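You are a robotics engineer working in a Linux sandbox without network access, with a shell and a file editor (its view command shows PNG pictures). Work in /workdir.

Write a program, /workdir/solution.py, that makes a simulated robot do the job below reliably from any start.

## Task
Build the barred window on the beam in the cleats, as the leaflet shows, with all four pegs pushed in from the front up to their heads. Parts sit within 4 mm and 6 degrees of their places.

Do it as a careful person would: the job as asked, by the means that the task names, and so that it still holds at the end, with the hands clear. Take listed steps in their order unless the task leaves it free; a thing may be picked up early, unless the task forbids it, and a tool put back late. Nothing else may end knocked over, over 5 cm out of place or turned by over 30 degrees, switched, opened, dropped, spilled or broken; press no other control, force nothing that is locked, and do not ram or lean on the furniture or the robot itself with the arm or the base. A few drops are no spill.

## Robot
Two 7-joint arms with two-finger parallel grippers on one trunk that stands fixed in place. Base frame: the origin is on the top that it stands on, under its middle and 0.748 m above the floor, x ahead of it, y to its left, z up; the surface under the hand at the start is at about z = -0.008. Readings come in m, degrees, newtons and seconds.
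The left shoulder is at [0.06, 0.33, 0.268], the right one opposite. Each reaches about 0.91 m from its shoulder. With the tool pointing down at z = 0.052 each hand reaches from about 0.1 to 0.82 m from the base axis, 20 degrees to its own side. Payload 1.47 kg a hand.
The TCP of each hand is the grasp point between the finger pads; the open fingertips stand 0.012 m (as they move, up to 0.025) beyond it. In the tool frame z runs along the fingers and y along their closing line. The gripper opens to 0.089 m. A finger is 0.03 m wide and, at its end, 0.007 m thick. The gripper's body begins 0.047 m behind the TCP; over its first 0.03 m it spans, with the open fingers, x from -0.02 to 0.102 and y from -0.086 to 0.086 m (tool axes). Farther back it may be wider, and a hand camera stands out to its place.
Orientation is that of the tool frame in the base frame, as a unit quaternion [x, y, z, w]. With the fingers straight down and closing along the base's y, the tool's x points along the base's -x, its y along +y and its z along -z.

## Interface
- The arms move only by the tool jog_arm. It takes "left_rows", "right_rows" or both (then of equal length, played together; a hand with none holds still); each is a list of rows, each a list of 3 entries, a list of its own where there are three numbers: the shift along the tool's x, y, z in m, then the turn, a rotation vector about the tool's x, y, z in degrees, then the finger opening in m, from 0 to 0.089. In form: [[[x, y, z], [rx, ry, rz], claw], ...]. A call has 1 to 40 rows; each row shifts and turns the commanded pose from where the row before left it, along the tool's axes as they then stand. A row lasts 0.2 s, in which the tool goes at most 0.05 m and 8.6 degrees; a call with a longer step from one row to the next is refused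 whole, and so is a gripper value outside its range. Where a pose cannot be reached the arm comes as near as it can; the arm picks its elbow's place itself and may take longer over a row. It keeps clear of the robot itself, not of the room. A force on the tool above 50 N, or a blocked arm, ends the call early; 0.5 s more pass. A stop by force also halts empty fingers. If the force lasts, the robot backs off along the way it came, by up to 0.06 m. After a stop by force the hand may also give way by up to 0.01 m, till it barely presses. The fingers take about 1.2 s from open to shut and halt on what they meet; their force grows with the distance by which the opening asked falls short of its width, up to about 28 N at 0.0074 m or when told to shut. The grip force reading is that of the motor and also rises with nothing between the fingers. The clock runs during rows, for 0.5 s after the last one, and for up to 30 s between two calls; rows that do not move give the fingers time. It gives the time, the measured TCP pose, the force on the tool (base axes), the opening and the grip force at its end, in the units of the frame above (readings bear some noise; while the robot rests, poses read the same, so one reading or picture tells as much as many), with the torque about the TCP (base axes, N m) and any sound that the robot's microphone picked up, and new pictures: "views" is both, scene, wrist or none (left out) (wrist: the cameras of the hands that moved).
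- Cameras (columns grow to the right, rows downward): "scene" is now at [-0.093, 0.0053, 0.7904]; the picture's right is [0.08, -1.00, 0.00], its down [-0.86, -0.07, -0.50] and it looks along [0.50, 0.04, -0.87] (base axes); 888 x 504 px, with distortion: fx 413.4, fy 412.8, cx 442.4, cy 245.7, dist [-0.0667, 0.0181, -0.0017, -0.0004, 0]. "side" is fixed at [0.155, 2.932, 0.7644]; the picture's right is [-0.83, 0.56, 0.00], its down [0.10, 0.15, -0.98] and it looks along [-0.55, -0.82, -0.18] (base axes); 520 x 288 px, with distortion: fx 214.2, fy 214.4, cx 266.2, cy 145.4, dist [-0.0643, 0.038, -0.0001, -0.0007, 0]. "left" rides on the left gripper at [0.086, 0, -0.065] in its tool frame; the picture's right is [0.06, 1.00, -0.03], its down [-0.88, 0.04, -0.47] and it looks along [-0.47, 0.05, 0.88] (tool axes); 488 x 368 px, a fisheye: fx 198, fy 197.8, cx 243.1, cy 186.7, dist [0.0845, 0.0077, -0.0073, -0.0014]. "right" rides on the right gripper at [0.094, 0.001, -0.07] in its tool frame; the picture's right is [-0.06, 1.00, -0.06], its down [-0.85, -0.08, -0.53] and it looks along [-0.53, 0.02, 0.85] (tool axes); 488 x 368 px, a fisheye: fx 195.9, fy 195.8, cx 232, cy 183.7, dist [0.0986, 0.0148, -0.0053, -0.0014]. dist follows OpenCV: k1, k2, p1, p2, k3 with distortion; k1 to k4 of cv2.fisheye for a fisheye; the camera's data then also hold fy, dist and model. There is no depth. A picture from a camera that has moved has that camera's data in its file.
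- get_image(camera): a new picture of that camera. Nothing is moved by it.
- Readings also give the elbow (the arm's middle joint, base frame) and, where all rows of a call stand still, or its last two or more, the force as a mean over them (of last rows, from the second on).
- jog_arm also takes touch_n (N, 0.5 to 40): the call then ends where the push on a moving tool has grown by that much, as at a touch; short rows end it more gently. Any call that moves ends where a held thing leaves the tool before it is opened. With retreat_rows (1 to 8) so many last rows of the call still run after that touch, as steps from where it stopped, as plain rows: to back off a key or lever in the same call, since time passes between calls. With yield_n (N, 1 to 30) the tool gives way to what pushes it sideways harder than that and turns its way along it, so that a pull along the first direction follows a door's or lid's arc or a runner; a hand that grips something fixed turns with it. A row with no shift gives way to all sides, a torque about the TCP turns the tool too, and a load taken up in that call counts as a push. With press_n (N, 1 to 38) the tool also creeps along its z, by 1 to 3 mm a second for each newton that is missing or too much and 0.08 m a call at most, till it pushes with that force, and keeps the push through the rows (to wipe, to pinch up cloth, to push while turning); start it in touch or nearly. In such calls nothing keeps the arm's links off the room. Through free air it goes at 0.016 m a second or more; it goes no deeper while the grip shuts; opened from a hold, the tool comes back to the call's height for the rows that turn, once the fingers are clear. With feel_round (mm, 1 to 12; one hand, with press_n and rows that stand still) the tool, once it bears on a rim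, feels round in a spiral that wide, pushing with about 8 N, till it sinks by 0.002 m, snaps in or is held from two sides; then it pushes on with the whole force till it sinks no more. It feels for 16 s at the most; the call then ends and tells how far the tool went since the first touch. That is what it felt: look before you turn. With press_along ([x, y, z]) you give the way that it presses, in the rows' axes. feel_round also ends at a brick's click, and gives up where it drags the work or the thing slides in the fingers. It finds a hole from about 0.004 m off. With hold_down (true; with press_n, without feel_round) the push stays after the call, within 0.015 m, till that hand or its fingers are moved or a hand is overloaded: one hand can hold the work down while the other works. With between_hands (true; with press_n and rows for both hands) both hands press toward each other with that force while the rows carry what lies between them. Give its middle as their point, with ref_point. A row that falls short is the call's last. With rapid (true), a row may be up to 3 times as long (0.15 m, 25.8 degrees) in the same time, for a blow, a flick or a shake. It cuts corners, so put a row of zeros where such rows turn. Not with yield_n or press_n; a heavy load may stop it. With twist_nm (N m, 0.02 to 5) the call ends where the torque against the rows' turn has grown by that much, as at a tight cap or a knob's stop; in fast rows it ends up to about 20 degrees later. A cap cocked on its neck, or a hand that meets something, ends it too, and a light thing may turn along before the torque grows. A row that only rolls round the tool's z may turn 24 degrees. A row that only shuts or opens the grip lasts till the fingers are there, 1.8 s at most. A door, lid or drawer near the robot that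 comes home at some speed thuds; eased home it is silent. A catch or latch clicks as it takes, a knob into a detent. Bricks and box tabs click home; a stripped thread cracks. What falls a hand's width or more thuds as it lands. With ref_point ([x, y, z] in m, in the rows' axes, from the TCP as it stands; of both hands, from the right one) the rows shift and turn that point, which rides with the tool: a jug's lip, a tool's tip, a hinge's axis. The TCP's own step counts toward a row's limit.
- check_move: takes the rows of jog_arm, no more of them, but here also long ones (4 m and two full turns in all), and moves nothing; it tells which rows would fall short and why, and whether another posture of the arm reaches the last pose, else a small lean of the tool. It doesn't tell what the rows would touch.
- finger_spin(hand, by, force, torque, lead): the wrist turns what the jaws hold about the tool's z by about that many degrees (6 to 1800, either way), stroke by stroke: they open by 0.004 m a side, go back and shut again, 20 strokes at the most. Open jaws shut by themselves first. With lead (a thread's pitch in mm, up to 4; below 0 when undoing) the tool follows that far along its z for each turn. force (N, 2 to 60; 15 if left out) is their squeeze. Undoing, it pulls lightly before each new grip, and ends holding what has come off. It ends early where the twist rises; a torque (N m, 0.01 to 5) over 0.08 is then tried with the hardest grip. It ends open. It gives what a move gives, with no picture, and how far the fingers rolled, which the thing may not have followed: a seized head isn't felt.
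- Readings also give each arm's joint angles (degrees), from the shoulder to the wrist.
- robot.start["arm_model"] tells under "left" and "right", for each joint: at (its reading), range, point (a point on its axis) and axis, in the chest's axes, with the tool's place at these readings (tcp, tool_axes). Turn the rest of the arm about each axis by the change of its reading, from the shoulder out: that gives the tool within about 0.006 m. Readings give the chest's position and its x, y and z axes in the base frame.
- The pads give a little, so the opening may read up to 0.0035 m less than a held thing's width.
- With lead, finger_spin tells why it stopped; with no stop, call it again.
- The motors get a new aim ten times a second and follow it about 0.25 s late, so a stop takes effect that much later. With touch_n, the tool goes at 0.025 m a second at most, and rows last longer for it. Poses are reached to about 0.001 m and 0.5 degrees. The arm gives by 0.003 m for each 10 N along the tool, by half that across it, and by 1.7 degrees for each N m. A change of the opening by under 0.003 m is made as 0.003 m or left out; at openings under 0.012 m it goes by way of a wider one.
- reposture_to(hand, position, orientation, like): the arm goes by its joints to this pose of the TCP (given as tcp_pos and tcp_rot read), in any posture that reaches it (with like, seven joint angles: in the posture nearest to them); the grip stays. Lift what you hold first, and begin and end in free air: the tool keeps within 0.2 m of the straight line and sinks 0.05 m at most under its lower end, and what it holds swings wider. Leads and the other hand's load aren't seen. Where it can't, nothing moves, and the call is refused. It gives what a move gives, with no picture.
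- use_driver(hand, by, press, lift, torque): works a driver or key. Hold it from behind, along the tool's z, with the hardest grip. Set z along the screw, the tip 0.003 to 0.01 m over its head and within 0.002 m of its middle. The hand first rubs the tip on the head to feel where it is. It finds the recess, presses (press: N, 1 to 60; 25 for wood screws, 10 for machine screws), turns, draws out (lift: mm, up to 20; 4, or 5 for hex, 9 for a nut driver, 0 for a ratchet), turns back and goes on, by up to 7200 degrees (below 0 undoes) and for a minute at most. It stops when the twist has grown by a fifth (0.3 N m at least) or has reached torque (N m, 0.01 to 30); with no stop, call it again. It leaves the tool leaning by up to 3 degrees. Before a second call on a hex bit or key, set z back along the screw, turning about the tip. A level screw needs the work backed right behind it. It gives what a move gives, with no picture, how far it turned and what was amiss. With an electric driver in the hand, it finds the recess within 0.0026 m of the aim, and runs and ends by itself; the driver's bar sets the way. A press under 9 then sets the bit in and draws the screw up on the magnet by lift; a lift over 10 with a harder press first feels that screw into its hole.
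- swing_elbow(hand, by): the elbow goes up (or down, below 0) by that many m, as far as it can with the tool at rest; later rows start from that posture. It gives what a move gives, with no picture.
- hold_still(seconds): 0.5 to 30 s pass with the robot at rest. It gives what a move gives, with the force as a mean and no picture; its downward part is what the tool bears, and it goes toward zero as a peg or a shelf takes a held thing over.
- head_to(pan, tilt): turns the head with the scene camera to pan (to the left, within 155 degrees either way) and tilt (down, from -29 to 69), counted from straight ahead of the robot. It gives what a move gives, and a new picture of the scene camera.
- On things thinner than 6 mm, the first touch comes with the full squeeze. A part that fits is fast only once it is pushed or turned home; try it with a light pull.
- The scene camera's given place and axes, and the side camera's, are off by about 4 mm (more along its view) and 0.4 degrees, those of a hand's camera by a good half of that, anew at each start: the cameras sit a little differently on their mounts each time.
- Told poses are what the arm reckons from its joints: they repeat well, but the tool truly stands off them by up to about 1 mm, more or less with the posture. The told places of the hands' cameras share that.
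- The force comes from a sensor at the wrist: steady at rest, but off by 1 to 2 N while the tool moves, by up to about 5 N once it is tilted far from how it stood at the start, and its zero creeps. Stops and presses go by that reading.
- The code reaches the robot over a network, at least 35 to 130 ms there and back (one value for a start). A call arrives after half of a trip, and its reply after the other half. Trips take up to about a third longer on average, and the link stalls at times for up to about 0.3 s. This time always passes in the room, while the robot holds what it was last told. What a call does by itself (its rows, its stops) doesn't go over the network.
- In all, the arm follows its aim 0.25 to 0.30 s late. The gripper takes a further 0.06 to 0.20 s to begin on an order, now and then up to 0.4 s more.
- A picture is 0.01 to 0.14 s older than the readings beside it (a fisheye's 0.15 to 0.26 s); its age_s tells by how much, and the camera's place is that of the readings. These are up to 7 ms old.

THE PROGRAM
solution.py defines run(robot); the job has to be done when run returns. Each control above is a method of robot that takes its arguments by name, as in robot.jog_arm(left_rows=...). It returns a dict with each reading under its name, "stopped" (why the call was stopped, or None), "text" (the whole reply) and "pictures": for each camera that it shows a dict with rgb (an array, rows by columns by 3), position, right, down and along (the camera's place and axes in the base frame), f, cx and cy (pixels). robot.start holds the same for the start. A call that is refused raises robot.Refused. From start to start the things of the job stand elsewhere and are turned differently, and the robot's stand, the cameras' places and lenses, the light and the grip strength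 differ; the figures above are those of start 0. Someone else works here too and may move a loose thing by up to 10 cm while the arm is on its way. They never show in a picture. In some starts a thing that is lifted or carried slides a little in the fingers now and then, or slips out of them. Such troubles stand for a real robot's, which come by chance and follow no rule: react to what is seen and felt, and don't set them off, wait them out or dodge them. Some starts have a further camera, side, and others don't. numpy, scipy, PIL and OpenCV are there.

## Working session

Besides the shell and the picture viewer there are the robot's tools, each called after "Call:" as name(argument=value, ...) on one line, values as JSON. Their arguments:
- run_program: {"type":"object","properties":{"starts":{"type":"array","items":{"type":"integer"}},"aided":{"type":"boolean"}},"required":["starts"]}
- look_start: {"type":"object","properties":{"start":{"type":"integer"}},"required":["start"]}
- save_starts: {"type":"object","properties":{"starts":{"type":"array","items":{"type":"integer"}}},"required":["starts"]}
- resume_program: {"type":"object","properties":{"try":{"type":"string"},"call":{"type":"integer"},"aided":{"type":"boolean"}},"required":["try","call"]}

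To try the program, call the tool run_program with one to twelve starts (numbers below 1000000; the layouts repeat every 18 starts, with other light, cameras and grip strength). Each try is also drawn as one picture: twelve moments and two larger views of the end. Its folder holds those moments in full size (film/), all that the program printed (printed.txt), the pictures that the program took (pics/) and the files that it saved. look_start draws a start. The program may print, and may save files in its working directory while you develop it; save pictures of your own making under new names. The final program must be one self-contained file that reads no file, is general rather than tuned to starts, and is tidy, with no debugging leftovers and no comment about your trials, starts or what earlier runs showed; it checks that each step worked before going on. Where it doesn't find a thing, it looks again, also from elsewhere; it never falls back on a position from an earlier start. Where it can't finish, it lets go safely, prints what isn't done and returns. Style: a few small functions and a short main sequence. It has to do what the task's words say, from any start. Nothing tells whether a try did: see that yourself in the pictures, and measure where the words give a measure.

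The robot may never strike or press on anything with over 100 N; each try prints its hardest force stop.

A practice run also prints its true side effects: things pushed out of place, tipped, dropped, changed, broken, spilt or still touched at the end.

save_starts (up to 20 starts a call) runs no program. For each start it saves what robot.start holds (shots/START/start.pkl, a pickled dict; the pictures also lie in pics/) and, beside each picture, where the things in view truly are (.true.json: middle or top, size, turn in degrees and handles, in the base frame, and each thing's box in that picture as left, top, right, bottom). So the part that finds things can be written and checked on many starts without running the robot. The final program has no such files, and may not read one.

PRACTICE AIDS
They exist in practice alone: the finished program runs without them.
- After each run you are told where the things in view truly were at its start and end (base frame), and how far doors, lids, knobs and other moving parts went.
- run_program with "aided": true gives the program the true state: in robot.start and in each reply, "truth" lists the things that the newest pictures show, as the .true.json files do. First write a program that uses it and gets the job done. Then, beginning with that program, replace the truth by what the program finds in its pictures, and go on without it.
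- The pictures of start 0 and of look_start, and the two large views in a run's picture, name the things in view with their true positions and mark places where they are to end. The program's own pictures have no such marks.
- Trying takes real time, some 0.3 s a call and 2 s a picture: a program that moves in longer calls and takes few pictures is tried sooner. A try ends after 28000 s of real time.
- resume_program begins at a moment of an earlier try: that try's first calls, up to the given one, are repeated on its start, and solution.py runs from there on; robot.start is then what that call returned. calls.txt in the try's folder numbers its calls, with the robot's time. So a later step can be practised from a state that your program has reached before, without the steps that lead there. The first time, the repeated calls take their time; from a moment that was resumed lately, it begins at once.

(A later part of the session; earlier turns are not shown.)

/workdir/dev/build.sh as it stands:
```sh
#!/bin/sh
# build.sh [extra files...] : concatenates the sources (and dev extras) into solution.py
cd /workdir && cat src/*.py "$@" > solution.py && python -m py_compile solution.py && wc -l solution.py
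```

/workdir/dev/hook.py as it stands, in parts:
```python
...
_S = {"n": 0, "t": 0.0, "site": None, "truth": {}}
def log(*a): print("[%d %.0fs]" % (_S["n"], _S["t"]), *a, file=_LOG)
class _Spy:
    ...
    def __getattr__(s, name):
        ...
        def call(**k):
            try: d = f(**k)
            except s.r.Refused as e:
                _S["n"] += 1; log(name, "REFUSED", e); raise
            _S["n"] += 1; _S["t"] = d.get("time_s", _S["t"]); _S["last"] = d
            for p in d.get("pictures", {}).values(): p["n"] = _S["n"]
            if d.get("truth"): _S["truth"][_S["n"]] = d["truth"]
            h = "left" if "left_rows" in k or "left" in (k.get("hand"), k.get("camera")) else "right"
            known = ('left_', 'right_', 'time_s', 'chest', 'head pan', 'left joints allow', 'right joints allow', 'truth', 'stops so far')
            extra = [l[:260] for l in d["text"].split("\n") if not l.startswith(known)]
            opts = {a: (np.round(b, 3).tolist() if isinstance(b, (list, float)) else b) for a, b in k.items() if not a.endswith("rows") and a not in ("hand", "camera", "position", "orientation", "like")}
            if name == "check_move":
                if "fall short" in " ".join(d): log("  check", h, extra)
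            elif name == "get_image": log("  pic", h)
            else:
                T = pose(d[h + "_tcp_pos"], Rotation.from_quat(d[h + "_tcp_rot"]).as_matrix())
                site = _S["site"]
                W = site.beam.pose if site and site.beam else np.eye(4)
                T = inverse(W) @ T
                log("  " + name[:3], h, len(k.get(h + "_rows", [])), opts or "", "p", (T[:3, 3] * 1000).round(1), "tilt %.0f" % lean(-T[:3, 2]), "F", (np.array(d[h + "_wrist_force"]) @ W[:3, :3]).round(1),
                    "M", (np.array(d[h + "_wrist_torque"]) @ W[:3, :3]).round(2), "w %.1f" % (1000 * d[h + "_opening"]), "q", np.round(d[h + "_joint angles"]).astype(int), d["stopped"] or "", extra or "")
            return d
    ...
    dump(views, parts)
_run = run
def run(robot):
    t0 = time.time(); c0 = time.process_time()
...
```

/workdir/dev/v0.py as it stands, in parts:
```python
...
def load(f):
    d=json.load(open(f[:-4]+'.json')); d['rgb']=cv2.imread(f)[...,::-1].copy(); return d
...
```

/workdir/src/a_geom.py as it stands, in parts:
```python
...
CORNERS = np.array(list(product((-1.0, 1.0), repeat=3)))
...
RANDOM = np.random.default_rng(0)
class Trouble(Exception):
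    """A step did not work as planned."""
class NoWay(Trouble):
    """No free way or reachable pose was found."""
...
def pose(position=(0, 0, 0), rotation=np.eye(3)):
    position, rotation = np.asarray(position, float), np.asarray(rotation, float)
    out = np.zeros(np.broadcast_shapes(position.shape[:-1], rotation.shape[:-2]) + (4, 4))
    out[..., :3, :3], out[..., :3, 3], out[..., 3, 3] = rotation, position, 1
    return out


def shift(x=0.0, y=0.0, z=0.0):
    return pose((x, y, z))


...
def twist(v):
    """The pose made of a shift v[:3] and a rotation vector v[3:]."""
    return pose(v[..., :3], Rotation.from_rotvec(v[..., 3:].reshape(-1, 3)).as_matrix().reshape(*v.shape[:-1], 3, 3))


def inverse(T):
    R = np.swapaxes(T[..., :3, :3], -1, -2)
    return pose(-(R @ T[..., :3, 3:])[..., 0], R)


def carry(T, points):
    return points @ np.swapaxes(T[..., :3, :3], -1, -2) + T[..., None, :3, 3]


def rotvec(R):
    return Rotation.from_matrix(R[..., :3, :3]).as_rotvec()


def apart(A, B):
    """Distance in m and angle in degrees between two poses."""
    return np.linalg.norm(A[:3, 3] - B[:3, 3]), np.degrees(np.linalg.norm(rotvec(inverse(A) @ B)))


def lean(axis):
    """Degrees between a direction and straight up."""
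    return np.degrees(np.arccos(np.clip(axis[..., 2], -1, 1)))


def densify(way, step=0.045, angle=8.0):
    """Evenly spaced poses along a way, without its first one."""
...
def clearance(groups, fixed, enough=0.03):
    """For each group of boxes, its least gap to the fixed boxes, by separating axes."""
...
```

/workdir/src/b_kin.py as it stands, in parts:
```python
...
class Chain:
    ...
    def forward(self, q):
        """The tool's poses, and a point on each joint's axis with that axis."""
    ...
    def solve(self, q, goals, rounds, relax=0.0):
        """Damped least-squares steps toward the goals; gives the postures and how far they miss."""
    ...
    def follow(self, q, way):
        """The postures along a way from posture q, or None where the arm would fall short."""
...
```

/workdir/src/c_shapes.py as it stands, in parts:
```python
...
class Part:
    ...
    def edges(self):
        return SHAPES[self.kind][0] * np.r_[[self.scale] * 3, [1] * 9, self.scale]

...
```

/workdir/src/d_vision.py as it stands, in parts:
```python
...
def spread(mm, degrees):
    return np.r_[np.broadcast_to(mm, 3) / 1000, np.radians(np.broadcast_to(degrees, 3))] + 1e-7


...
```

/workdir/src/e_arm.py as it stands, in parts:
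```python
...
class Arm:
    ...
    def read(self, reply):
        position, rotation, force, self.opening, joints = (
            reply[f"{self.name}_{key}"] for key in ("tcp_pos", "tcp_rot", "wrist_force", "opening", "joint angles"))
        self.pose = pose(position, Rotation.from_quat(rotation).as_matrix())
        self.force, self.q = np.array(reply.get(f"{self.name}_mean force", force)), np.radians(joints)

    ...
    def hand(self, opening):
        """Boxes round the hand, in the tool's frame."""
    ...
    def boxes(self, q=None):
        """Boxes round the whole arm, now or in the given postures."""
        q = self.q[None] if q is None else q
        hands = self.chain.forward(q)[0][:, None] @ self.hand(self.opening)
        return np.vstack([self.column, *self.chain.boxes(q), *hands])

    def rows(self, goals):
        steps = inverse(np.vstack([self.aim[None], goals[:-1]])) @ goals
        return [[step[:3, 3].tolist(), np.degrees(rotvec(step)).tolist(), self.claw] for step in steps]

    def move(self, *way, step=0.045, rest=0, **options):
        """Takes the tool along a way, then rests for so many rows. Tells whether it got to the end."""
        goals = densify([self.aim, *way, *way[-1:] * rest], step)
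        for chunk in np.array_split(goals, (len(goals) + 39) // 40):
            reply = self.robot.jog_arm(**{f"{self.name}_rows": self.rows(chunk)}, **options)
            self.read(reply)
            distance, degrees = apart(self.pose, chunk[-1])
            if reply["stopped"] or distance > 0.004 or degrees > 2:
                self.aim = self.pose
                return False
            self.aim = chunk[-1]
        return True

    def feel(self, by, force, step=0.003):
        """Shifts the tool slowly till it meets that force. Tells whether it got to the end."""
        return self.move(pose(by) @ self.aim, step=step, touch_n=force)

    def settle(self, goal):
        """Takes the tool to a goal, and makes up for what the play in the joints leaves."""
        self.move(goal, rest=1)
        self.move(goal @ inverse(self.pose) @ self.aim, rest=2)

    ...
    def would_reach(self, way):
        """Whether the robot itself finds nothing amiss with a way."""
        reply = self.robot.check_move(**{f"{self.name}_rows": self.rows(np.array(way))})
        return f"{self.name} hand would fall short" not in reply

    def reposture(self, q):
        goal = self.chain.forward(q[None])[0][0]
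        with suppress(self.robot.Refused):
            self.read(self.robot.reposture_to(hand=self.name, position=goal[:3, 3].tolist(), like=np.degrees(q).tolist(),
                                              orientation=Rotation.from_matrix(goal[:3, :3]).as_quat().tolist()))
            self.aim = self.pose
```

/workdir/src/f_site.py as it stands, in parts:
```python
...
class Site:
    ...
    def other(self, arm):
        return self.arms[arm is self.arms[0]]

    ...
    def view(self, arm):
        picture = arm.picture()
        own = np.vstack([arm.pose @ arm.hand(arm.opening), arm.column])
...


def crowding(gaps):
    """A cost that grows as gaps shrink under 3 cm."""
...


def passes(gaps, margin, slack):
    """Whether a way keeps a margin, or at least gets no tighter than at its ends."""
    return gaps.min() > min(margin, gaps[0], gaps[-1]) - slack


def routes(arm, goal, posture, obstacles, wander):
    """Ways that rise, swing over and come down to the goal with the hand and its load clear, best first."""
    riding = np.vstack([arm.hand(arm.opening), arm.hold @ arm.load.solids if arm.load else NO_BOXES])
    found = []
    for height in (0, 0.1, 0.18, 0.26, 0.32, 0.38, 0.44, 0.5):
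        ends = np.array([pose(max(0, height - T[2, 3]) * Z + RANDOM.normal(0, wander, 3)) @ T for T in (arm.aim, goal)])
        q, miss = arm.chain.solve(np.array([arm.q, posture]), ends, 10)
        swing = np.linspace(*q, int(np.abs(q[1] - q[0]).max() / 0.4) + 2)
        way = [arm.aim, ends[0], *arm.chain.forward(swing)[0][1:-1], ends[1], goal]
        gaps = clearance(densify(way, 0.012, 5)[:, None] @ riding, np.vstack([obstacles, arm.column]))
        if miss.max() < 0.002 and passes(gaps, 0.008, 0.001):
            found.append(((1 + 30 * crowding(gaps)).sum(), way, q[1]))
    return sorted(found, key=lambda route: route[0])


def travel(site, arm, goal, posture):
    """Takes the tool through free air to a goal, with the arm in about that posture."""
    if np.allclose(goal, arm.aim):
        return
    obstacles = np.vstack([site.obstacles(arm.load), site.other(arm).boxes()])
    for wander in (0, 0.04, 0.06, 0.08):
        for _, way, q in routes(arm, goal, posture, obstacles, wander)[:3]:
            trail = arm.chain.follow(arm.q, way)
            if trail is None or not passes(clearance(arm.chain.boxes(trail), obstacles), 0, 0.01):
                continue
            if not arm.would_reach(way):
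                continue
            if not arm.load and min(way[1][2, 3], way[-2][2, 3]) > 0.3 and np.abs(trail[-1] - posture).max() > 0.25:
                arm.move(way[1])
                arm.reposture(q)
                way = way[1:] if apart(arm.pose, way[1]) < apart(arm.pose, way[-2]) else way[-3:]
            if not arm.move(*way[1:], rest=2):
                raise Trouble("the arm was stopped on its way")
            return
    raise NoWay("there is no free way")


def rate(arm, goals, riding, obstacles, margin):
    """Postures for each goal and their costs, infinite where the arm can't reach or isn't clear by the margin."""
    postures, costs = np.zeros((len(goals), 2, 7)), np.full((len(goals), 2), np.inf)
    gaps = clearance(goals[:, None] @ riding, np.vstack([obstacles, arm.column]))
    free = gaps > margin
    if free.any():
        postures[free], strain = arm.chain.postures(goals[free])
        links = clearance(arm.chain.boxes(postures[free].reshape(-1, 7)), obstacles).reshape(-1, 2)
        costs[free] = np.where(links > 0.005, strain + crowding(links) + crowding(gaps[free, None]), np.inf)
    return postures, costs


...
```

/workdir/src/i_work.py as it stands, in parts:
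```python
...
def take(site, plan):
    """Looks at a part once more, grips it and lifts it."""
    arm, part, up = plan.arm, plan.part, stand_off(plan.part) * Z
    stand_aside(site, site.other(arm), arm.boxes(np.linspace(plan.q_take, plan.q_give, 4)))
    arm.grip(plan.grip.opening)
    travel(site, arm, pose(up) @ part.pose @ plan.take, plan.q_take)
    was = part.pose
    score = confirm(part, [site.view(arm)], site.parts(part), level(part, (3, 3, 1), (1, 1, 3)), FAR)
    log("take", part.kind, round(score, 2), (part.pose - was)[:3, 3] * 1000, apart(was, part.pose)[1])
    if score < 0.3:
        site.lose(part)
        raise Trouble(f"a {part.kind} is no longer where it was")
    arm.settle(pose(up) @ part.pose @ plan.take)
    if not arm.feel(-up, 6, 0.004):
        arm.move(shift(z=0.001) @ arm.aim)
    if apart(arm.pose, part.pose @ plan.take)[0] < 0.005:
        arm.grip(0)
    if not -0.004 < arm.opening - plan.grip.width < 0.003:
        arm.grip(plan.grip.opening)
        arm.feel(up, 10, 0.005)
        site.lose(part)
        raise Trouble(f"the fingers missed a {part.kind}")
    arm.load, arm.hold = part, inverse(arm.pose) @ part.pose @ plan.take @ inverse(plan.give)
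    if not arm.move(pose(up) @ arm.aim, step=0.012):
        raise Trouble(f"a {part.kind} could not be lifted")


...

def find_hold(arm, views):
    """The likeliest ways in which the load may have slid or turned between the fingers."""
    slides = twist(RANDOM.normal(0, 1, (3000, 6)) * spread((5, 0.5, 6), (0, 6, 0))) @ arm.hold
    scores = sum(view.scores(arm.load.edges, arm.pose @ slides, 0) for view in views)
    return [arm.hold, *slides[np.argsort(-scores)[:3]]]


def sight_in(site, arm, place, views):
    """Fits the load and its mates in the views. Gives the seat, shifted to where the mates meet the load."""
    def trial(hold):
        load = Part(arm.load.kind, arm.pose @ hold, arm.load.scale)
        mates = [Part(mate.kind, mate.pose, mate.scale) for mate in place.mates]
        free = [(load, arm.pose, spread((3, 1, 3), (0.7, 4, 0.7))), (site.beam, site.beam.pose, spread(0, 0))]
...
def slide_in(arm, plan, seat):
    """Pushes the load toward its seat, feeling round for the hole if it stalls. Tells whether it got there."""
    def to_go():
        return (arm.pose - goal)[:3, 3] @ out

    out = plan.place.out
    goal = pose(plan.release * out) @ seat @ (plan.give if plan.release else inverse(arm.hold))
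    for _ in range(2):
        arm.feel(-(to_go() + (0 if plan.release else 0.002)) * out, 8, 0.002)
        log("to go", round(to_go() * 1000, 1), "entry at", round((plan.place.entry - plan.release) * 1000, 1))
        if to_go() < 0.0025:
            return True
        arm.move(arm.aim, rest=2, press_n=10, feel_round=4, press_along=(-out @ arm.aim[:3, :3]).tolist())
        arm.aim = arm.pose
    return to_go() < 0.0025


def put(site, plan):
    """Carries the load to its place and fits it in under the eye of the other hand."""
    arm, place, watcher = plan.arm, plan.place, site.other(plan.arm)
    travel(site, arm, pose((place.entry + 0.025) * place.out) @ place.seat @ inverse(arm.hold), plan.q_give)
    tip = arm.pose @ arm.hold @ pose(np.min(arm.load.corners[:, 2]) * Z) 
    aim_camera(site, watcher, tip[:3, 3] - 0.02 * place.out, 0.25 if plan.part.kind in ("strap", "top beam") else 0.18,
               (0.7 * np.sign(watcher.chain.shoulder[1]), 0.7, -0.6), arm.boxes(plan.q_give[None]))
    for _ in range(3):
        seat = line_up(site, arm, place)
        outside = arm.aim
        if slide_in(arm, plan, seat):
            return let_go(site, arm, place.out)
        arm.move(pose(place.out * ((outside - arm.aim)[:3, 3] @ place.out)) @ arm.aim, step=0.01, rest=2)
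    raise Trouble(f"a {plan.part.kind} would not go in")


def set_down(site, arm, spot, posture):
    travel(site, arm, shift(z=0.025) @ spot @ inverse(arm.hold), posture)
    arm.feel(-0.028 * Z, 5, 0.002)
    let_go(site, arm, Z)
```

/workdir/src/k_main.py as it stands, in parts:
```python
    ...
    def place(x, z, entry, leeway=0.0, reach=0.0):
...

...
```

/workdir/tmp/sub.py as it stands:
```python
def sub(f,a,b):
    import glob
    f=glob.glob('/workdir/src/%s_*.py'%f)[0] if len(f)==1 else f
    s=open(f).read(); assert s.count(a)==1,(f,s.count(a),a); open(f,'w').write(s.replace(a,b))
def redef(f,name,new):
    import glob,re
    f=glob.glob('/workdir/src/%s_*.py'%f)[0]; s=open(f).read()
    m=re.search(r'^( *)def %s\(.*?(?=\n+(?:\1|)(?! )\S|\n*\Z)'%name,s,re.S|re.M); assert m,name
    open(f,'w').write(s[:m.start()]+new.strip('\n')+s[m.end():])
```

```bash
cd /workdir && grep -E "locate|again" runs/011_start12/log.txt | cut -c1-100 | awk '{printf "%s %s %s; ", $3,$4,substr($5,1,4)}'; echo; sed -n '/SAVED 0/,$p' runs/011_start12/log.txt | grep -v "pic " | head -52 | cut -c1-260; tail -22 runs/011_start2/log.txt | head -6 | cut -c1-300
```

```text
locate top beam; locate post 0.71; locate post 0.73; again bar 0.50; again bar 0.51; again bar 0.56; again bar 0.49; again bar 0.61; again bar 0.53; again top beam; again post 0.71; again post 0.71; locate strap 0.74; locate strap 0.7; locate collar 0.8; locate collar 0.81; locate collar 0.8; locate collar 0.74; locate peg 0.61; locate peg 0.55; locate peg 0.58; locate peg 0.52; 
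[57 96s] SAVED 0
[57 96s] PLAN top beam left cost 2.8 from [0.011 0.098 0.02 ] to [-0.484  0.108  0.011] tilts 15 15 toolx [ 0.   1.  -0.3] rel 0 [ 34.  15.   3. 139.  34.  18. 105.] [-35.  10.   0. 143.  -9.  41. -16.]
[59 125s]   jog right 20  p [530.4  17.2 370.2] tilt 0 F [ 0.1  0.2 -0.3] M [-0.02  0.01  0.  ] w 89.0 q [ 10 -12 -26 105  -6  86  65]  
[60 126s]   jog left 1  p [-534.7  173.4  369. ] tilt 0 F [0.2 0.2 0.2] M [-0.01  0.03 -0.01] w 62.1 q [ 35 -26 -58 105 -22  90 -40]  
[62 132s]   jog left 25  p [ 7.4 98.8 91.4] tilt 15 F [-0.1  0.5  0.2] M [-0.07 -0.   -0.02] w 62.1 q [ 49   5 -14 139  26  27 112]  
[63 132s] take top beam 0.6 [-1.0007  0.0448  0.2701] 0.20014110101331312
[64 133s]   jog left 2  p [ 7.6 97.7 91.3] tilt 15 F [-0.1  0.5  0.2] M [-0.08 -0.   -0.02] w 62.1 q [ 49   5 -14 139  26  27 112]  
[65 134s]   jog left 3  p [ 8.2 96.8 91.3] tilt 16 F [-0.2  0.5  0.1] M [-0.06 -0.03 -0.02] w 62.1 q [ 49   5 -14 140  27  27 111]  
[66 138s]   jog left 16 {'touch_n': 6} p [ 7.7 96.7 32. ] tilt 16 F [-0.3  0.2 -0.1] M [-0.02 -0.05 -0.01] w 62.1 q [ 50  15 -13 139  43  20  98]  
[67 140s]   jog left 1  p [ 7.6 96.8 32.3] tilt 16 F [ 0.5 -0.   0.1] M [0.05 0.11 0.07] w 48.6 q [ 50  15 -13 139  43  20  98]  
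[68 142s]   jog left 6  p [ 7.1 96.1 91.9] tilt 16 F [-0.1  0.5 -4.6] M [-0.08 -0.01 -0.03] w 48.6 q [ 53   5 -18 140  28  27 111]  
[70 149s]   jog left 29  p [-484.1  112.9   47.9] tilt 15 F [ 0.1 -0.  -4.4] M [ 0.04  0.02 -0.01] w 48.6 q [  68  -31 -102  139  -42   59    8]  
[71 152s]   jog left 15 {'touch_n': 5} p [-483.8  113.    24.3] tilt 15 F [ 0.   0.6 -3.3] M [-0.17  0.04  0.  ] w 48.6 q [  73  -33 -108  139  -46   57   11] stopped in row 15 (left hand): the force on the tool changed by as much as was asked; the commanded p
[72 153s]   jog left 1  p [-483.8  112.9   24.3] tilt 15 F [ 0.   0.1 -0. ] M [-0.01  0.01 -0.01] w 56.3 q [  72  -33 -108  139  -46   56   11]  
[73 155s]   jog left 6  p [-483.1  112.7   84.3] tilt 15 F [-0.  -0.1 -0.3] M [ 0.01  0.01 -0.01] w 56.3 q [ 59 -29 -91 138 -38  64   6]  
[73 155s] SAVED 0
[73 155s] PLAN post left cost 0.1 from [0.253 0.044 0.102] to [-0.161  0.     0.112] tilts 0 0 toolx [ 1. -0. -0.] rel 0 [  56.   37.   -0.   76.    0.   67. -131.] [ 29. -39.   1. 160.   1.  59. -49.]
[74 156s]   jog left 1  p [-483.2  112.7   84.3] tilt 15 F [-0.1  0.  -0.2] M [-0.01  0.   -0.01] w 61.4 q [ 59 -29 -91 138 -38  64   6]  
[76 164s]   jog left 34  p [254.1  41.4 251.1] tilt 0 F [0.3 0.3 0.2] M [-0.04  0.04 -0.01] w 61.4 q [  68   36  -19   64   11   81 -136]  
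[77 164s] take post 0.83 [-0.0103  0.5792 -0.7413] 0.2723660909200017
[78 165s]   jog left 2  p [252.7  41.4 250.1] tilt 0 F [0.2 0.4 0.3] M [-0.06  0.02 -0.01] w 61.4 q [  68   36  -19   65   11   81 -136]  
[79 166s]   jog left 3  p [253.1  44.7 253. ] tilt 0 F [ 0.1  0.2 -0. ] M [-0.02  0.01  0.  ] w 61.4 q [  67   37  -19   63   12   82 -136]  
[80 172s]   jog left 23 {'touch_n': 6} p [253.1  45.1 163.4] tilt 0 F [-0.2  0.2  0.3] M [-0.04 -0.   -0.01] w 61.4 q [  68   38  -19   76   13   68 -137]  
[81 174s]   jog left 1  p [253.2  44.2 163.5] tilt 0 F [0.1 0.3 0.5] M [-0.06  0.01 -0.01] w 48.6 q [  68   38  -19   76   13   68 -137]  
[82 176s]   jog left 8  p [252.7  45.  252.5] tilt 0 F [ 0.1  0.3 -1.7] M [-0.04  0.01  0.  ] w 48.6 q [  66   37  -18   63   11   82 -136]  
[84 181s]   jog left 20  p [-160.7    0.1  228.7] tilt 0 F [ 0.2  0.4 -1.7] M [-0.05  0.02 -0.01] w 48.6 q [ 50 -44 -17 152 -12  71 -36]  
[86 188s]   jog right 32  p [-62.5 -26.5  73. ] tilt 60 F [-0.6 -0.4 -0.1] M [ 0.04 -0.03 -0.07] w 89.0 q [ 29  36  13 150 -40 -58 -10]  
[88 188s] sight post [0.35 0.47 0.42 0.46] [0.86] dhold [ 0.2 -1.3 13.8] [-0.5  0.  -0.6] drift [0. 0. 0.]
[89 190s]   jog left 2  p [-160.9   -1.2  225.8] tilt 0 F [ 0.   0.5 -1.6] M [-0.08  0.06  0.  ] w 48.6 q [ 50 -44 -17 153 -13  71 -36]  
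[90 191s]   jog left 3  p [-160.9   -1.1  225.9] tilt 0 F [ 0.1  0.5 -1.6] M [-0.07  0.06 -0.01] w 48.6 q [ 50 -44 -17 153 -13  71 -36]  
[92 191s] sight post [0.47 0.78 0.8  0.75] [0.83] dhold [-0.2 -0.1  8.9] [-0.   0.3  0. ] drift [0. 0. 0.]
[93 192s]   jog left 2  p [-160.9   -2.   234.4] tilt 0 F [ 0.2  0.5 -1.7] M [-0.07  0.02 -0.01] w 48.6 q [ 50 -45 -16 151 -12  72 -36]  
[94 193s]   jog left 3  p [-161.    -0.8  235. ] tilt 1 F [ 0.1  0.5 -1.6] M [-0.07  0.01 -0.01] w 48.6 q [ 50 -44 -16 151 -12  73 -36]  
[96 193s] sight post [0.75 0.74 0.75 0.74] [0.92] dhold [0.8 0.3 0.3] [ 0.1 -0.5  0.1] drift [0. 0. 0.]
[97 195s]   jog left 2  p [-161.5   -1.1  235.1] tilt 0 F [ 0.2  0.5 -1.5] M [-0.08  0.03 -0.01] w 48.6 q [ 50 -45 -17 151 -12  72 -36]  
[98 196s]   jog left 3  p [-162.3   -0.7  234.3] tilt 1 F [ 0.1  0.4 -1.6] M [-0.06  0.    0.  ] w 48.6 q [ 50 -45 -17 152 -12  72 -36]  
[99 200s]   jog left 20 {'touch_n': 8} p [-161.8   -0.4  197.5] tilt 1 F [-0.5  0.1  0.7] M [-0.11  0.13  0.01] w 48.6 q [ 50 -44 -19 157 -14  65 -36]  
[99 200s] to go 0.1 entry at 29.3
[100 202s]   jog left 1  p [-161.9   -0.5  196.4] tilt 1 F [0.3 0.4 0.1] M [-0.05  0.03 -0.01] w 56.3 q [ 50 -44 -19 157 -14  65 -36]  
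[101 204s]   jog left 9  p [-161.4   -0.3  286.3] tilt 1 F [ 0.3  0.4 -0.1] M [-0.07  0.04 -0.01] w 56.3 q [ 51 -45 -15 143 -11  80 -37]  
[102 204s] CHECK post [0.8  0.83] [-0.8388  0.2856 -0.9961] [-0.0921  0.0123  0.4066]
[102 204s] SAVED 1
[102 204s] PLAN post right cost 1.6 from [0.374 0.16  0.017] to [0.161 0.    0.112] tilts 30 60 toolx [-0.5 -0.  -0.9] rel 0 [ -14.   34.    2.  107.   33.   56. -136.] [ 60.  19.  -0. 114. -36.  97. -30.]
[104 208s]   jog left 16  p [-534.2  171.2  369.4] tilt 0 F [0.4 0.3 0.1] M [-0.05  0.05  0.  ] w 56.3 q [ 30 -23 -56 105 -19  89 -43]  
[105 210s]   jog right 1  p [-62.3 -26.2  72.9] tilt 60 F [-0.7 -0.3 -0.2] M [ 0.03 -0.03 -0.05] w 62.1 q [ 29  36  13 150 -40 -58 -10]  
[107 216s]   jog right 28  p [432.6 158.4 115.2] tilt 29 F [-0.4 -0.  -0.2] M [ 0.   -0.03  0.01] w 62.1 q [ -61   38   57  107   -4   60 -107]  
[108 216s] take post 0.55 [-0.36    0.6791 -0.2813] 0.6423288381455183
[109 217s]   jog right 2  p [432.  158.3 114. ] tilt 30 F [-0.4 -0.  -0.3] M [ 0.   -0.03 -0.  ] w 62.1 q [ -61   39   57  107   -4   60 -107]  
[110 219s]   jog right 3  p [431.8 158.3 114.1] tilt 30 F [-0.5  0.  -0.1] M [ 0.01 -0.06 -0.  ] w 62.1 q [ -62   39   57  108   -4   59 -108]  
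[111 224s]   jog right 23 {'touch_n': 6} p [431.7 158.2  22.9] tilt 30 F [-0.1 -0.2  0.3] M [ 0.01 -0.04 -0.  ] w 62.1 q [ -56   48   50  109   -9   50 -109]  
[112 226s]   jog right 1  p [433.2 157.9  24.5] tilt 30 F [ 2.1 -2.2  4.4] M [-0.2   0.05  0.08] w 48.6 q [ -56   48   50  108   -9   50 -108]  
[113 228s]   jog right 8  p [430.9 158.6 112.8] tilt 30 F [-0.2  0.  -1.8] M [ 0.   -0.12  0.  ] w 48.6 q [ -61   39   57  107   -3   59 -108]  
[82 159s]   jog right 2  p [ 501.6 -110.2  107. ] tilt 5 F [-0.1  0.3  0.1] M [-0.05  0.   -0.  ] w 58.8 q [  0  19 -51 121  21  53  15]  
[83 160s]   jog right 3  p [ 500.6 -110.8  108. ] tilt 4 F [-0.1  0.2  0.1] M [-0.03  0.01 -0.  ] w 59.2 q [  1  18 -51 122  21  52  16]  
[84 166s]   jog right 23 {'touch_n': 6} p [ 498.9 -110.3   18.2] tilt 4 F [0.2 0.3 0.1] M [-0.04  0.04 -0.  ] w 58.8 q [ -6  30 -42 124  35  42   6]  
[85 168s]   jog right 1  p [ 498.8 -110.3   18.4] tilt 4 F [0.2 0.1 0.2] M [-0.06 -0.09  0.01] w 46.4 q [ -6  30 -42 124  34  42   6]  
[86 170s]   jog right 8  p [ 500.1 -110.1  108. ] tilt 4 F [ 0.1  0.4 -1.4] M [-0.07 -0.06 -0.  ] w 46.4 q [  2  18 -52 123  21  52  16]  
[88 178s]   jog right 37  p [-143.4   -1.4  214.5] tilt 91 F [ 0.1  1.5 -0.3] M [-0.01 -0.21  0.2 ] w 46.4 q [  39    6  -28  148   89   95 -154]  
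```

```bash
cd /workdir && grep -E "^\[11[3-8] " runs/011_start12/log.txt | cut -c1-300; sed -n '87,90p' runs/011_start2/calls.txt | cut -c1-300; grep -m1 "stopped in row" runs/011_start12/log.txt | cut -c150-700
```

```text
[113 228s]   jog right 8  p [430.9 158.6 112.8] tilt 30 F [-0.2  0.  -1.8] M [ 0.   -0.12  0.  ] w 48.6 q [ -61   39   57  107   -3   59 -108]  
[115 234s]   jog right 28  p [152.7   0.1 225.5] tilt 60 F [ 0.1 -0.  -1.9] M [ 0.01 -0.01  0.01] w 48.6 q [ 11  25  57 109 -46 115 -22]  
[117 240s]   jog left 21  p [-26.   95.7 122.7] tilt 75 F [-0.6  0.7 -0.4] M [-0.04 -0.07 -0.07] w 56.3 q [ 111  -61 -106  141   27   37 -124]  ['the left forearm leant on something, up to 42 N', 'hardest press of base, trunk or arm so far: 42 N']
[117 240s] TROUBLE the arm was stopped on its way
[118 241s]   jog right 1  p [152.8   0.1 225.2] tilt 60 F [-0. -0. -2.] M [ 0.01 -0.02  0.01] w 48.6 q [ 12  25  57 109 -47 116 -22]  ['the left forearm leant on something, up to 40 N', 'hardest press of base, trunk or arm so far: 42 N']
[118 241s] Traceback (most recent call last):
87 170.1 s check_move
88 178.2 s jog_arm
89 179.1 s jog_arm
 57   11] stopped in row 15 (left hand): the force on the tool changed by as much as was asked; the commanded pose now lies on the row's line, as far along as the tool got ["stopped in row 15 (left hand): the force on the tool changed by as much as was asked; the commanded pose now lies on the row's line, as far along as the tool got"]
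```

View /workdir/runs/011_start2/film.png

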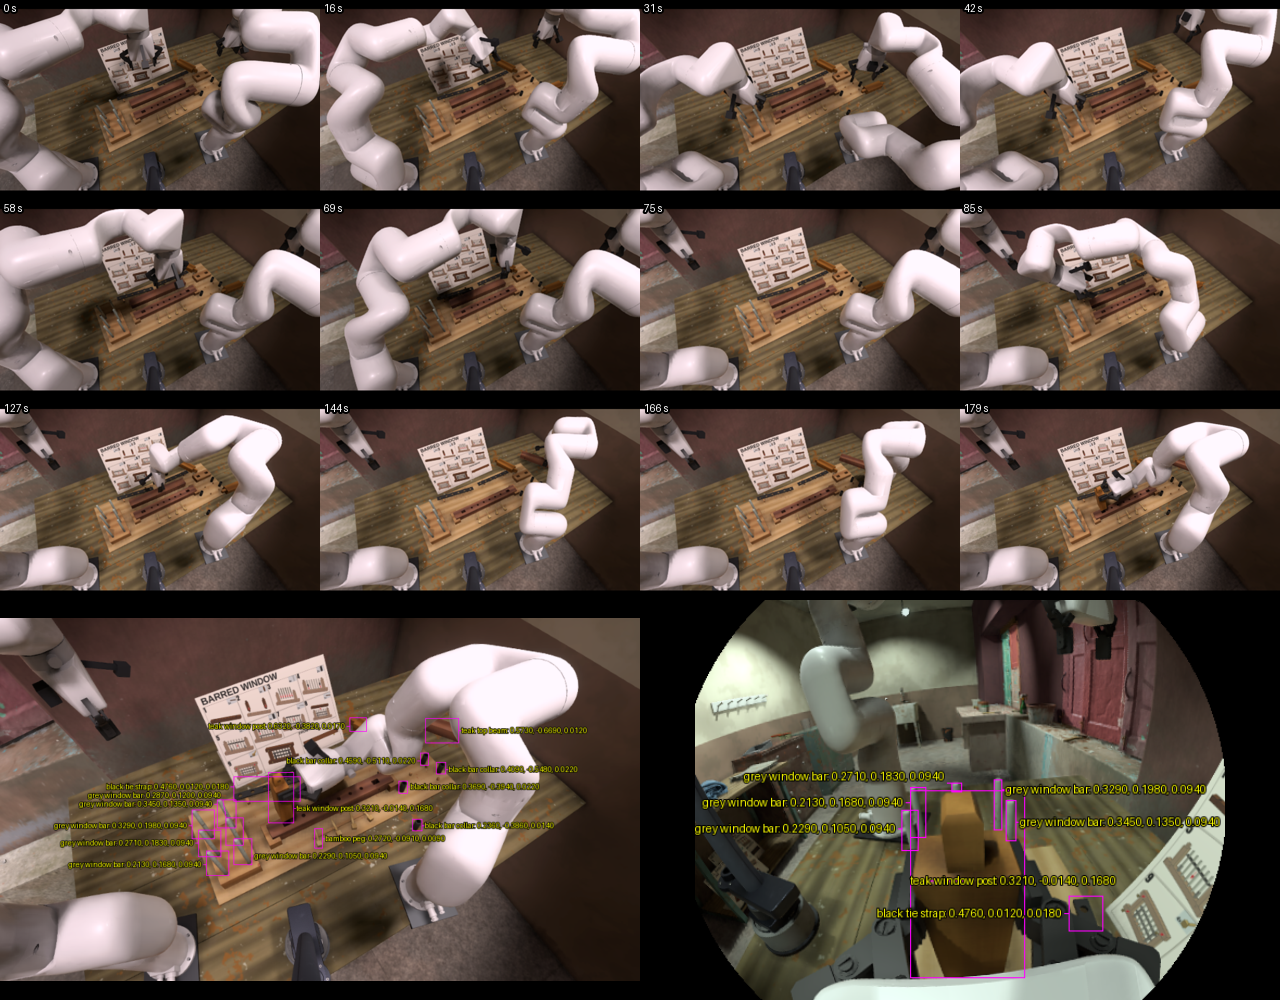

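```bash
cd /workdir && python - <<'E'
exec(open('/workdir/tmp/sub.py').read())
redef('e','move','''
    def move(self, *way, step=0.045, rest=0, **options):
        """Takes the tool along a way, then rests for so many rows. Tells whether it got to the end."""
        goals = densify([self.aim, *way, *way[-1:] * rest], step)
        for chunk in np.array_split(goals, (len(goals) + 39) // 40):
            reply = self.robot.jog_arm(**{f"{self.name}_rows": self.rows(chunk)}, **options)
            self.read(reply)
            distance, degrees = apart(self.pose, chunk[-1])
            kept_turn = degrees < 1.5 and (not reply["stopped"] or apart(self.aim, chunk[-1])[1] < 0.01)
            self.aim = pose((self.pose if reply["stopped"] or distance > 0.003 else chunk[-1])[:3, 3],
                            (chunk[-1] if kept_turn else self.pose)[:3, :3])
            if reply["stopped"] or distance > 0.012 or degrees > 2.5:
                return False
        return True
''')
sub('e',"""orientation=Rotation.from_matrix(goal[:3, :3]).as_quat().tolist()))
            self.aim = self.pose""","""orientation=Rotation.from_matrix(goal[:3, :3]).as_quat().tolist()))
            self.aim = goal if apart(goal, self.pose)[0] < 0.003 else self.pose""")
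redef('e','settle','''
    def settle(self, goal):
        self.move(goal, rest=2)
''')
redef('f','routes','''
def routes(arm, goal, posture, obstacles, wander):
    """Ways that rise, swing over and come down to the goal with the arm and its load clear, best first.

    Where the swing is high above everything, it may go by the joints to the posture given with it.
    """
    riding = arm.hand(arm.opening)
    if arm.load:
        riding = np.vstack([riding] + [pose(-sag * goal[2, :3]) @ arm.hold @ arm.load.solids for sag in (0, 0.02)])
    found = []
    for height in (0, 0.1, 0.18, 0.26, 0.33, 0.38, 0.44, 0.5):
        ends = np.array([pose(max(0, height - T[2, 3]) * Z + RANDOM.normal(0, wander, 3)) @ T for T in (arm.aim, goal)])
        q, miss = arm.chain.solve(np.array([arm.q, posture]), ends, 10)
        swing = np.linspace(*q, int(np.abs(q[1] - q[0]).max() / 0.4) + 2)
        way = [arm.aim, ends[0], *arm.chain.forward(swing)[0][1:-1], ends[1], goal]
        gaps = clearance(densify(way, 0.012, 5)[:, None] @ riding, np.vstack([obstacles, arm.column]))
        if miss.max() > 0.002 or gaps.min() < min(0.008, gaps[0], gaps[-1]) - 0.001:
            continue
        trails = [(arm.chain.follow(arm.q, way), None)]
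        if carry(ends[:, None] @ riding, CORNERS)[..., 2].min() > 0.285:
            trails.append((np.vstack([arm.q, swing, posture]), q[1]))
        for trail, by_joints in trails:
            if trail is not None:
                links = clearance(arm.chain.boxes(trail), obstacles)
                if links.min() > min(0.005, links[0] - 0.003):
                    cost = (1 + 30 * crowding(gaps)).sum() + 100 * crowding(links).max() + 10 * (by_joints is not None)
                    found.append((cost + 150 * np.abs(trail[-1] - posture).max() ** 2, way, by_joints))
    return sorted(found, key=lambda route: route[0])
''')
redef('f','travel','''
def travel(site, arm, goal, posture):
    """Takes the tool through free air to a goal, with the arm in about that posture."""
    for wander in (0, 0, 0.04, 0.06, 0.08):
        if np.allclose(goal, arm.aim):
            return
        obstacles = np.vstack([site.obstacles(arm.load), site.other(arm).boxes()])
        for _, way, by_joints in routes(arm, goal, posture, obstacles, wander)[:3]:
            if by_joints is None and arm.would_reach(way):
                break
            if by_joints is not None and arm.would_reach(way[:2]) and arm.move(way[1]):
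                way = way[-2:] if arm.reposture(by_joints) else way[1:]
                if arm.would_reach(way):
                    break
                way = None
                break
        else:
            continue
        if way:
            if not arm.move(*way[1:], rest=2):
                raise Trouble("the arm was stopped on its way")
            return
    raise NoWay("there is no free way")
''')
redef('f','travel','''
def travel(site, arm, goal, posture):
    """Takes the tool through free air to a goal, with the arm in about that posture."""
    if np.allclose(goal, arm.aim):
        return
    obstacles = np.vstack([site.obstacles(arm.load), site.other(arm).boxes()])
    for wander in (0, 0.02, 0.04, 0.06, 0.08):
        for _, way, by_joints in routes(arm, goal, posture, obstacles, wander)[:3]:
            if by_joints is not None:
                if not arm.would_reach(way[:2]):
                    continue
                arm.glide(way[1])
                way = way[-2:] if arm.reposture(by_joints) else way[1:]
            if arm.would_reach(way):
                return arm.glide(*way[1:], rest=2)
            if by_joints is not None:
                break
    raise NoWay("there is no free way")
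''')
s=open('src/f_site.py').read(); i=s.index('def passes'); j=s.index('def routes'); open('src/f_site.py','w').write(s[:i]+s[j:])
redef('e','reposture','''
    def reposture(self, q):
        """Goes by the joints to a posture; tells whether the robot agreed to."""
        goal = self.chain.forward(q[None])[0][0]
        try:
            self.read(self.robot.reposture_to(hand=self.name, position=goal[:3, 3].tolist(), like=np.degrees(q).tolist(),
                                              orientation=Rotation.from_matrix(goal[:3, :3]).as_quat().tolist()))
        except self.robot.Refused:
            return False
        self.aim = goal if apart(goal, self.pose)[0] < 0.005 else self.pose
        if self.aim is not goal:
            raise Trouble("the arm was stopped on its way")
        return True
''')
sub('e',"    def feel(self",'''    def glide(self, *way, **options):
        """A move through free air."""
        if not self.move(*way, **options):
            raise Trouble("the arm was stopped on its way")

    def feel(self''')
redef('i','find_hold','''
def find_hold(arm, views):
    """The likeliest ways in which the load may have slid or turned between the fingers."""
    holds = arm.hold[None]
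    for children, scatter in ((5000, 1), (100, 0.25), (100, 0.1)):
        steps = RANDOM.normal(0, scatter, (len(holds), children, 6)) * spread((12, 0.5, 14), (0, 8, 0))
        brood = twist(steps * RANDOM.choice([0.1, 1], steps.shape)) @ holds[:, None]
        scores = sum(view.scores(arm.load.edges[::2], arm.pose @ brood.reshape(-1, 4, 4), 0) for view in views)
        holds = brood.reshape(-1, 4, 4)[np.argsort(-scores)]
        holds = holds[np.sort(np.unique(np.floor(holds[:, ::2, 3][:, :2] / 0.008), axis=0, return_index=True)[1])[:12]]
    return [arm.hold, *holds[:4]]
''')
sub('i',"(place.entry + 0.025) * place.out","(place.entry + 0.032) * place.out")
sub('i',"shift(z=0.025) @ spot @ inverse(arm.hold), posture)\n    arm.feel(-0.028 * Z","shift(z=0.032) @ spot @ inverse(arm.hold), posture)\n    arm.feel(-0.036 * Z")
sub('i',"""    if not arm.move(pose(up) @ arm.aim, step=0.012):
        raise Trouble(f"a {part.kind} could not be lifted")""","    arm.glide(pose(up) @ arm.aim, step=0.012)")
sub('i',"        arm.aim = arm.pose\n    return to_go()","        arm.aim = pose(arm.pose[:3, 3], arm.aim[:3, :3])\n    return to_go()")
sub('f',"costs[free] = np.where(links > 0.005,","costs[free] = np.where(links > 0.008 + margin,")
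sub('/workdir/dev/hook.py',"_run = run\n",'''def _wrap(name):
    f = getattr(Arm, name)
    def g(self, *a, **k):
        _S["goal"] = a[-1] if name == "move" else self.chain.forward(a[0][None])[0][0]
        return f(self, *a, **k)
    setattr(Arm, name, g)
_wrap("move"); _wrap("reposture")
_run = run
''')
sub('/workdir/dev/hook.py','''                T = inverse(W) @ T
''','''                T = inverse(W) @ T; G = inverse(W) @ _S.get("goal", W)
                extra = [e for e in extra if not e.startswith("stopped in row")]
''')
sub('/workdir/dev/hook.py','''"tilt %.0f" % lean(-T[:3, 2]), "F"''','''"t%.0f" % lean(-T[:3, 2]), "e", ((T - G)[:3, 3] * 1000).round(1), np.degrees(rotvec(T @ inverse(G))).round(1), "F"''')
sub('/workdir/dev/hook.py','''d["stopped"] or "", extra''','''(d["stopped"] or "").replace("the force on the tool changed by as much as was asked; the commanded pose now lies on the row's line, as far along as the tool got", "TOUCH"), extra''')
sub('/workdir/dev/hook.py','''def log(*a): print("[%d %.0fs]" % (_S["n"], _S["t"]), *a, file=_LOG)''','''def log(*a): print(" ".join(" ".join(map(str, ("[%d %.0fs]" % (_S["n"], _S["t"]), *a))).split()).replace("[ ", "[").replace(" ]", "]"), file=_LOG)''')
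sub('/workdir/dev/hook.py','''                if "fall short" in " ".join(d): log''','''                if "fall short" in " ".join(d) or _S["n"] < 5: log''')
E
dev/build.sh dev/hook.py
```

```text
1403 solution.py
```

Call:
run_program(starts=[12,31,2,9])

```text
start 12: the simulator could not run this start; take another

start 31: the program ran to its end; ended at 323 s after 196 calls; force stops 0; side effects: win bar4 is still touched; picture: runs/012_start31/film.png
truly, at the start (base frame, m): teak window post middle [0.378, -0.187, 0.1], turned 20.0 degrees; teak window post middle [0.42, -0.308, 0.1], turned -53.0 degrees; grey window bar middle [0.316, 0.427, 0.095], turned -161.0 degrees; grey window bar middle [0.377, 0.421, 0.095], turned -30.0 degrees; grey window bar middle [0.438, 0.414, 0.095], turned 152.0 degrees; grey window bar middle [0.309, 0.362, 0.095], turned -140.0 degrees; grey window bar middle [0.37, 0.355, 0.095], turned 148.0 degrees; grey window bar middle [0.431, 0.349, 0.095], turned 51.0 degrees; black bar collar middle [0.112, -0.12, 0.013], turned -4.0 degrees; black bar collar middle [0.214, -0.106, 0.021], turned -131.0 degrees; black tie strap middle [0.508, 0.184, 0.016], turned 86.0 degrees; black bar collar middle [0.229, -0.331, 0.021], turned -146.0 degrees; black bar collar middle [0.287, -0.275, 0.021], turned 80.0 degrees; black tie strap middle [0.481, -0.1, 0.016], turned -98.0 degrees; teak top beam middle [0.417, 0.061, 0.019], turned 87.0 degrees; bamboo peg middle [0.278, 0.156, 0.008], turned -93.0 degrees
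truly, at the end (base frame, m): teak window post middle [0.356, 0.214, 0.109], turned 84.0 degrees; teak window post middle [0.322, -0.096, 0.109], turned -96.0 degrees; grey window bar middle [0.316, 0.427, 0.095], turned -161.0 degrees; grey window bar middle [0.377, 0.421, 0.095], turned -30.0 degrees; grey window bar middle [0.438, 0.414, 0.095], turned 152.0 degrees; grey window bar middle [0.309, 0.362, 0.095], turned -140.0 degrees; grey window bar middle [0.328, -0.043, 0.149], turned 103.0 degrees; grey window bar middle [0.431, 0.349, 0.095], turned 51.0 degrees; black bar collar middle [0.112, -0.12, 0.013], turned -4.0 degrees; black bar collar middle [0.214, -0.106, 0.021], turned -131.0 degrees; black tie strap middle [0.508, 0.184, 0.016], turned 86.0 degrees; black bar collar middle [0.229, -0.331, 0.021], turned -146.0 degrees; black bar collar middle [0.287, -0.275, 0.021], turned 80.0 degrees; black tie strap middle [0.481, -0.1, 0.016], turned -98.0 degrees; teak top beam middle [0.57, 0.547, 0.011], turned 177.0 degrees; bamboo peg middle [0.278, 0.156, 0.008], turned -93.0 degrees
^^^^^^^^^
  File "solution.py", line 120, in hidden
    to_cube = np.linalg.inv(boxes)[:, :3].astype(np.float32)
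              ~~~~~~~~~~~~~^^^^^^^
    ainv = _umath_linalg.inv(a, signature=signature)
    raise LinAlgError("Singular matrix")
numpy.linalg.LinAlgError: Singular matrix

calls 196 robot 323s real 330s cpu 53s

start 2: the program ran to its end; ended at 239 s after 138 calls; force stops 0; side effects: none; picture: runs/012_start2/film.png
truly, at the start (base frame, m): teak window post middle [0.632, -0.382, 0.017], turned -165.0 degrees; teak window post middle [0.369, -0.624, 0.015], turned 102.0 degrees; grey window bar middle [0.213, 0.168, 0.094], turned 120.0 degrees; grey window bar middle [0.271, 0.183, 0.094], turned -12.0 degrees; grey window bar middle [0.329, 0.198, 0.094], turned -158.0 degrees; grey window bar middle [0.229, 0.105, 0.094], turned -68.0 degrees; grey window bar middle [0.287, 0.12, 0.094], turned -99.0 degrees; grey window bar middle [0.345, 0.135, 0.094], turned 156.0 degrees; black bar collar middle [0.236, -0.386, 0.014], turned -61.0 degrees; black bar collar middle [0.369, -0.394, 0.022], turned -76.0 degrees; black tie strap middle [0.476, 0.012, 0.018], turned -84.0 degrees; black bar collar middle [0.409, -0.548, 0.022], turned -127.0 degrees; black bar collar middle [0.459, -0.511, 0.022], turned 158.0 degrees; black tie strap middle [0.541, -0.259, 0.018], turned 105.0 degrees; teak top beam middle [0.442, -0.131, 0.02], turned 103.0 degrees; bamboo peg middle [0.272, -0.091, 0.009], turned -88.0 degrees
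truly, at the end (base frame, m): teak window post middle [0.632, -0.382, 0.017], turned -165.0 degrees; teak window post middle [0.323, -0.015, 0.108], turned 104.0 degrees; grey window bar middle [0.213, 0.168, 0.094], turned 120.0 degrees; grey window bar middle [0.271, 0.183, 0.094], turned -12.0 degrees; grey window bar middle [0.329, 0.198, 0.094], turned -158.0 degrees; grey window bar middle [0.229, 0.105, 0.094], turned -68.0 degrees; grey window bar middle [0.287, 0.12, 0.094], turned -99.0 degrees; grey window bar middle [0.346, 0.135, 0.094], turned 156.0 degrees; black bar collar middle [0.236, -0.386, 0.014], turned -61.0 degrees; black bar collar middle [0.369, -0.394, 0.022], turned -76.0 degrees; black tie strap middle [0.476, 0.012, 0.018], turned -84.0 degrees; black bar collar middle [0.409, -0.548, 0.022], turned -127.0 degrees; black bar collar middle [0.459, -0.511, 0.022], turned 158.0 degrees; black tie strap middle [0.541, -0.259, 0.018], turned 105.0 degrees; teak top beam middle [0.386, 0.358, 0.012], turned -177.0 degrees; bamboo peg middle [0.272, -0.091, 0.009], turned -88.0 degrees
no post can be gripped
no post can be gripped
no post can be gripped
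no post can be gripped
no post can be gripped
no post can be gripped
Traceback (most recent call last):
  File "solution.py", line 1400, in run
    try: _run(spy)
         ~~~~^^^^^
  File "solution.py", line 1318, in run
    persist(site, build_in, kind, place)
    ~~~~~~~^^^^^^^^^^^^^^^^^^^^^^^^^^^^^
  File "solution.py", line 1306, in persist
    raise Trouble("gave up")
<run_path>.Trouble: gave up

calls 138 robot 239s real 299s cpu 59s

start 9: the program ran to its end; ended at 141 s after 89 calls; force stops 0; side effects: win head is still touched; picture: runs/012_start9/film.png
truly, at the start (base frame, m): teak window post middle [0.555, -0.537, 0.112], turned -37.0 degrees; teak window post middle [0.565, -0.628, 0.112], turned -97.0 degrees; grey window bar middle [0.196, 0.119, 0.107], turned 175.0 degrees; grey window bar middle [0.259, 0.134, 0.107], turned 56.0 degrees; grey window bar middle [0.322, 0.149, 0.107], turned 144.0 degrees; grey window bar middle [0.212, 0.051, 0.107], turned -96.0 degrees; grey window bar middle [0.275, 0.066, 0.107], turned -93.0 degrees; grey window bar middle [0.338, 0.081, 0.107], turned -24.0 degrees; black bar collar middle [0.303, -0.434, 0.029], turned 107.0 degrees; black bar collar middle [0.326, -0.378, 0.029], turned 1.0 degrees; black tie strap middle [0.47, -0.048, 0.024], turned -58.0 degrees; black bar collar middle [0.386, -0.636, 0.029], turned 8.0 degrees; black bar collar middle [0.325, -0.632, 0.029], turned 42.0 degrees; black tie strap middle [0.545, -0.348, 0.024], turned -72.0 degrees; teak top beam middle [0.441, -0.221, 0.027], turned 106.0 degrees; bamboo peg middle [0.246, -0.18, 0.015], turned -36.0 degrees
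truly, at the end (base frame, m): teak window post middle [0.555, -0.537, 0.112], turned -37.0 degrees; teak window post middle [0.565, -0.628, 0.112], turned -97.0 degrees; grey window bar middle [0.196, 0.119, 0.107], turned 175.0 degrees; grey window bar middle [0.259, 0.134, 0.107], turned 56.0 degrees; grey window bar middle [0.322, 0.149, 0.107], turned 144.0 degrees; grey window bar middle [0.212, 0.051, 0.107], turned -96.0 degrees; grey window bar middle [0.275, 0.066, 0.107], turned -93.0 degrees; grey window bar middle [0.338, 0.081, 0.107], turned -24.0 degrees; black bar collar middle [0.303, -0.434, 0.029], turned 107.0 degrees; black bar collar middle [0.326, -0.378, 0.029], turned 1.0 degrees; black tie strap middle [0.47, -0.048, 0.024], turned -58.0 degrees; black bar collar middle [0.386, -0.636, 0.029], turned 8.0 degrees; black bar collar middle [0.325, -0.632, 0.029], turned 42.0 degrees; black tie strap middle [0.545, -0.348, 0.024], turned -72.0 degrees; teak top beam middle [0.44, -0.221, 0.087], turned 106.0 degrees; bamboo peg middle [0.246, -0.18, 0.015], turned -36.0 degrees
there is no free way
Traceback (most recent call last):
  File "solution.py", line 1400, in run
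    try: _run(spy)
         ~~~~^^^^^
  File "solution.py", line 1314, in run
    persist(site, clear_top_beam)
    ~~~~~~~^^^^^^^^^^^^^^^^^^^^^^
  File "solution.py", line 1300, in persist
    recover(site)
    ~~~~~~~^^^^^^
  File "solution.py", line 1286, in recover
    raise RuntimeError("still holding")
RuntimeError: still holding

calls 89 robot 141s real 148s cpu 32s
```

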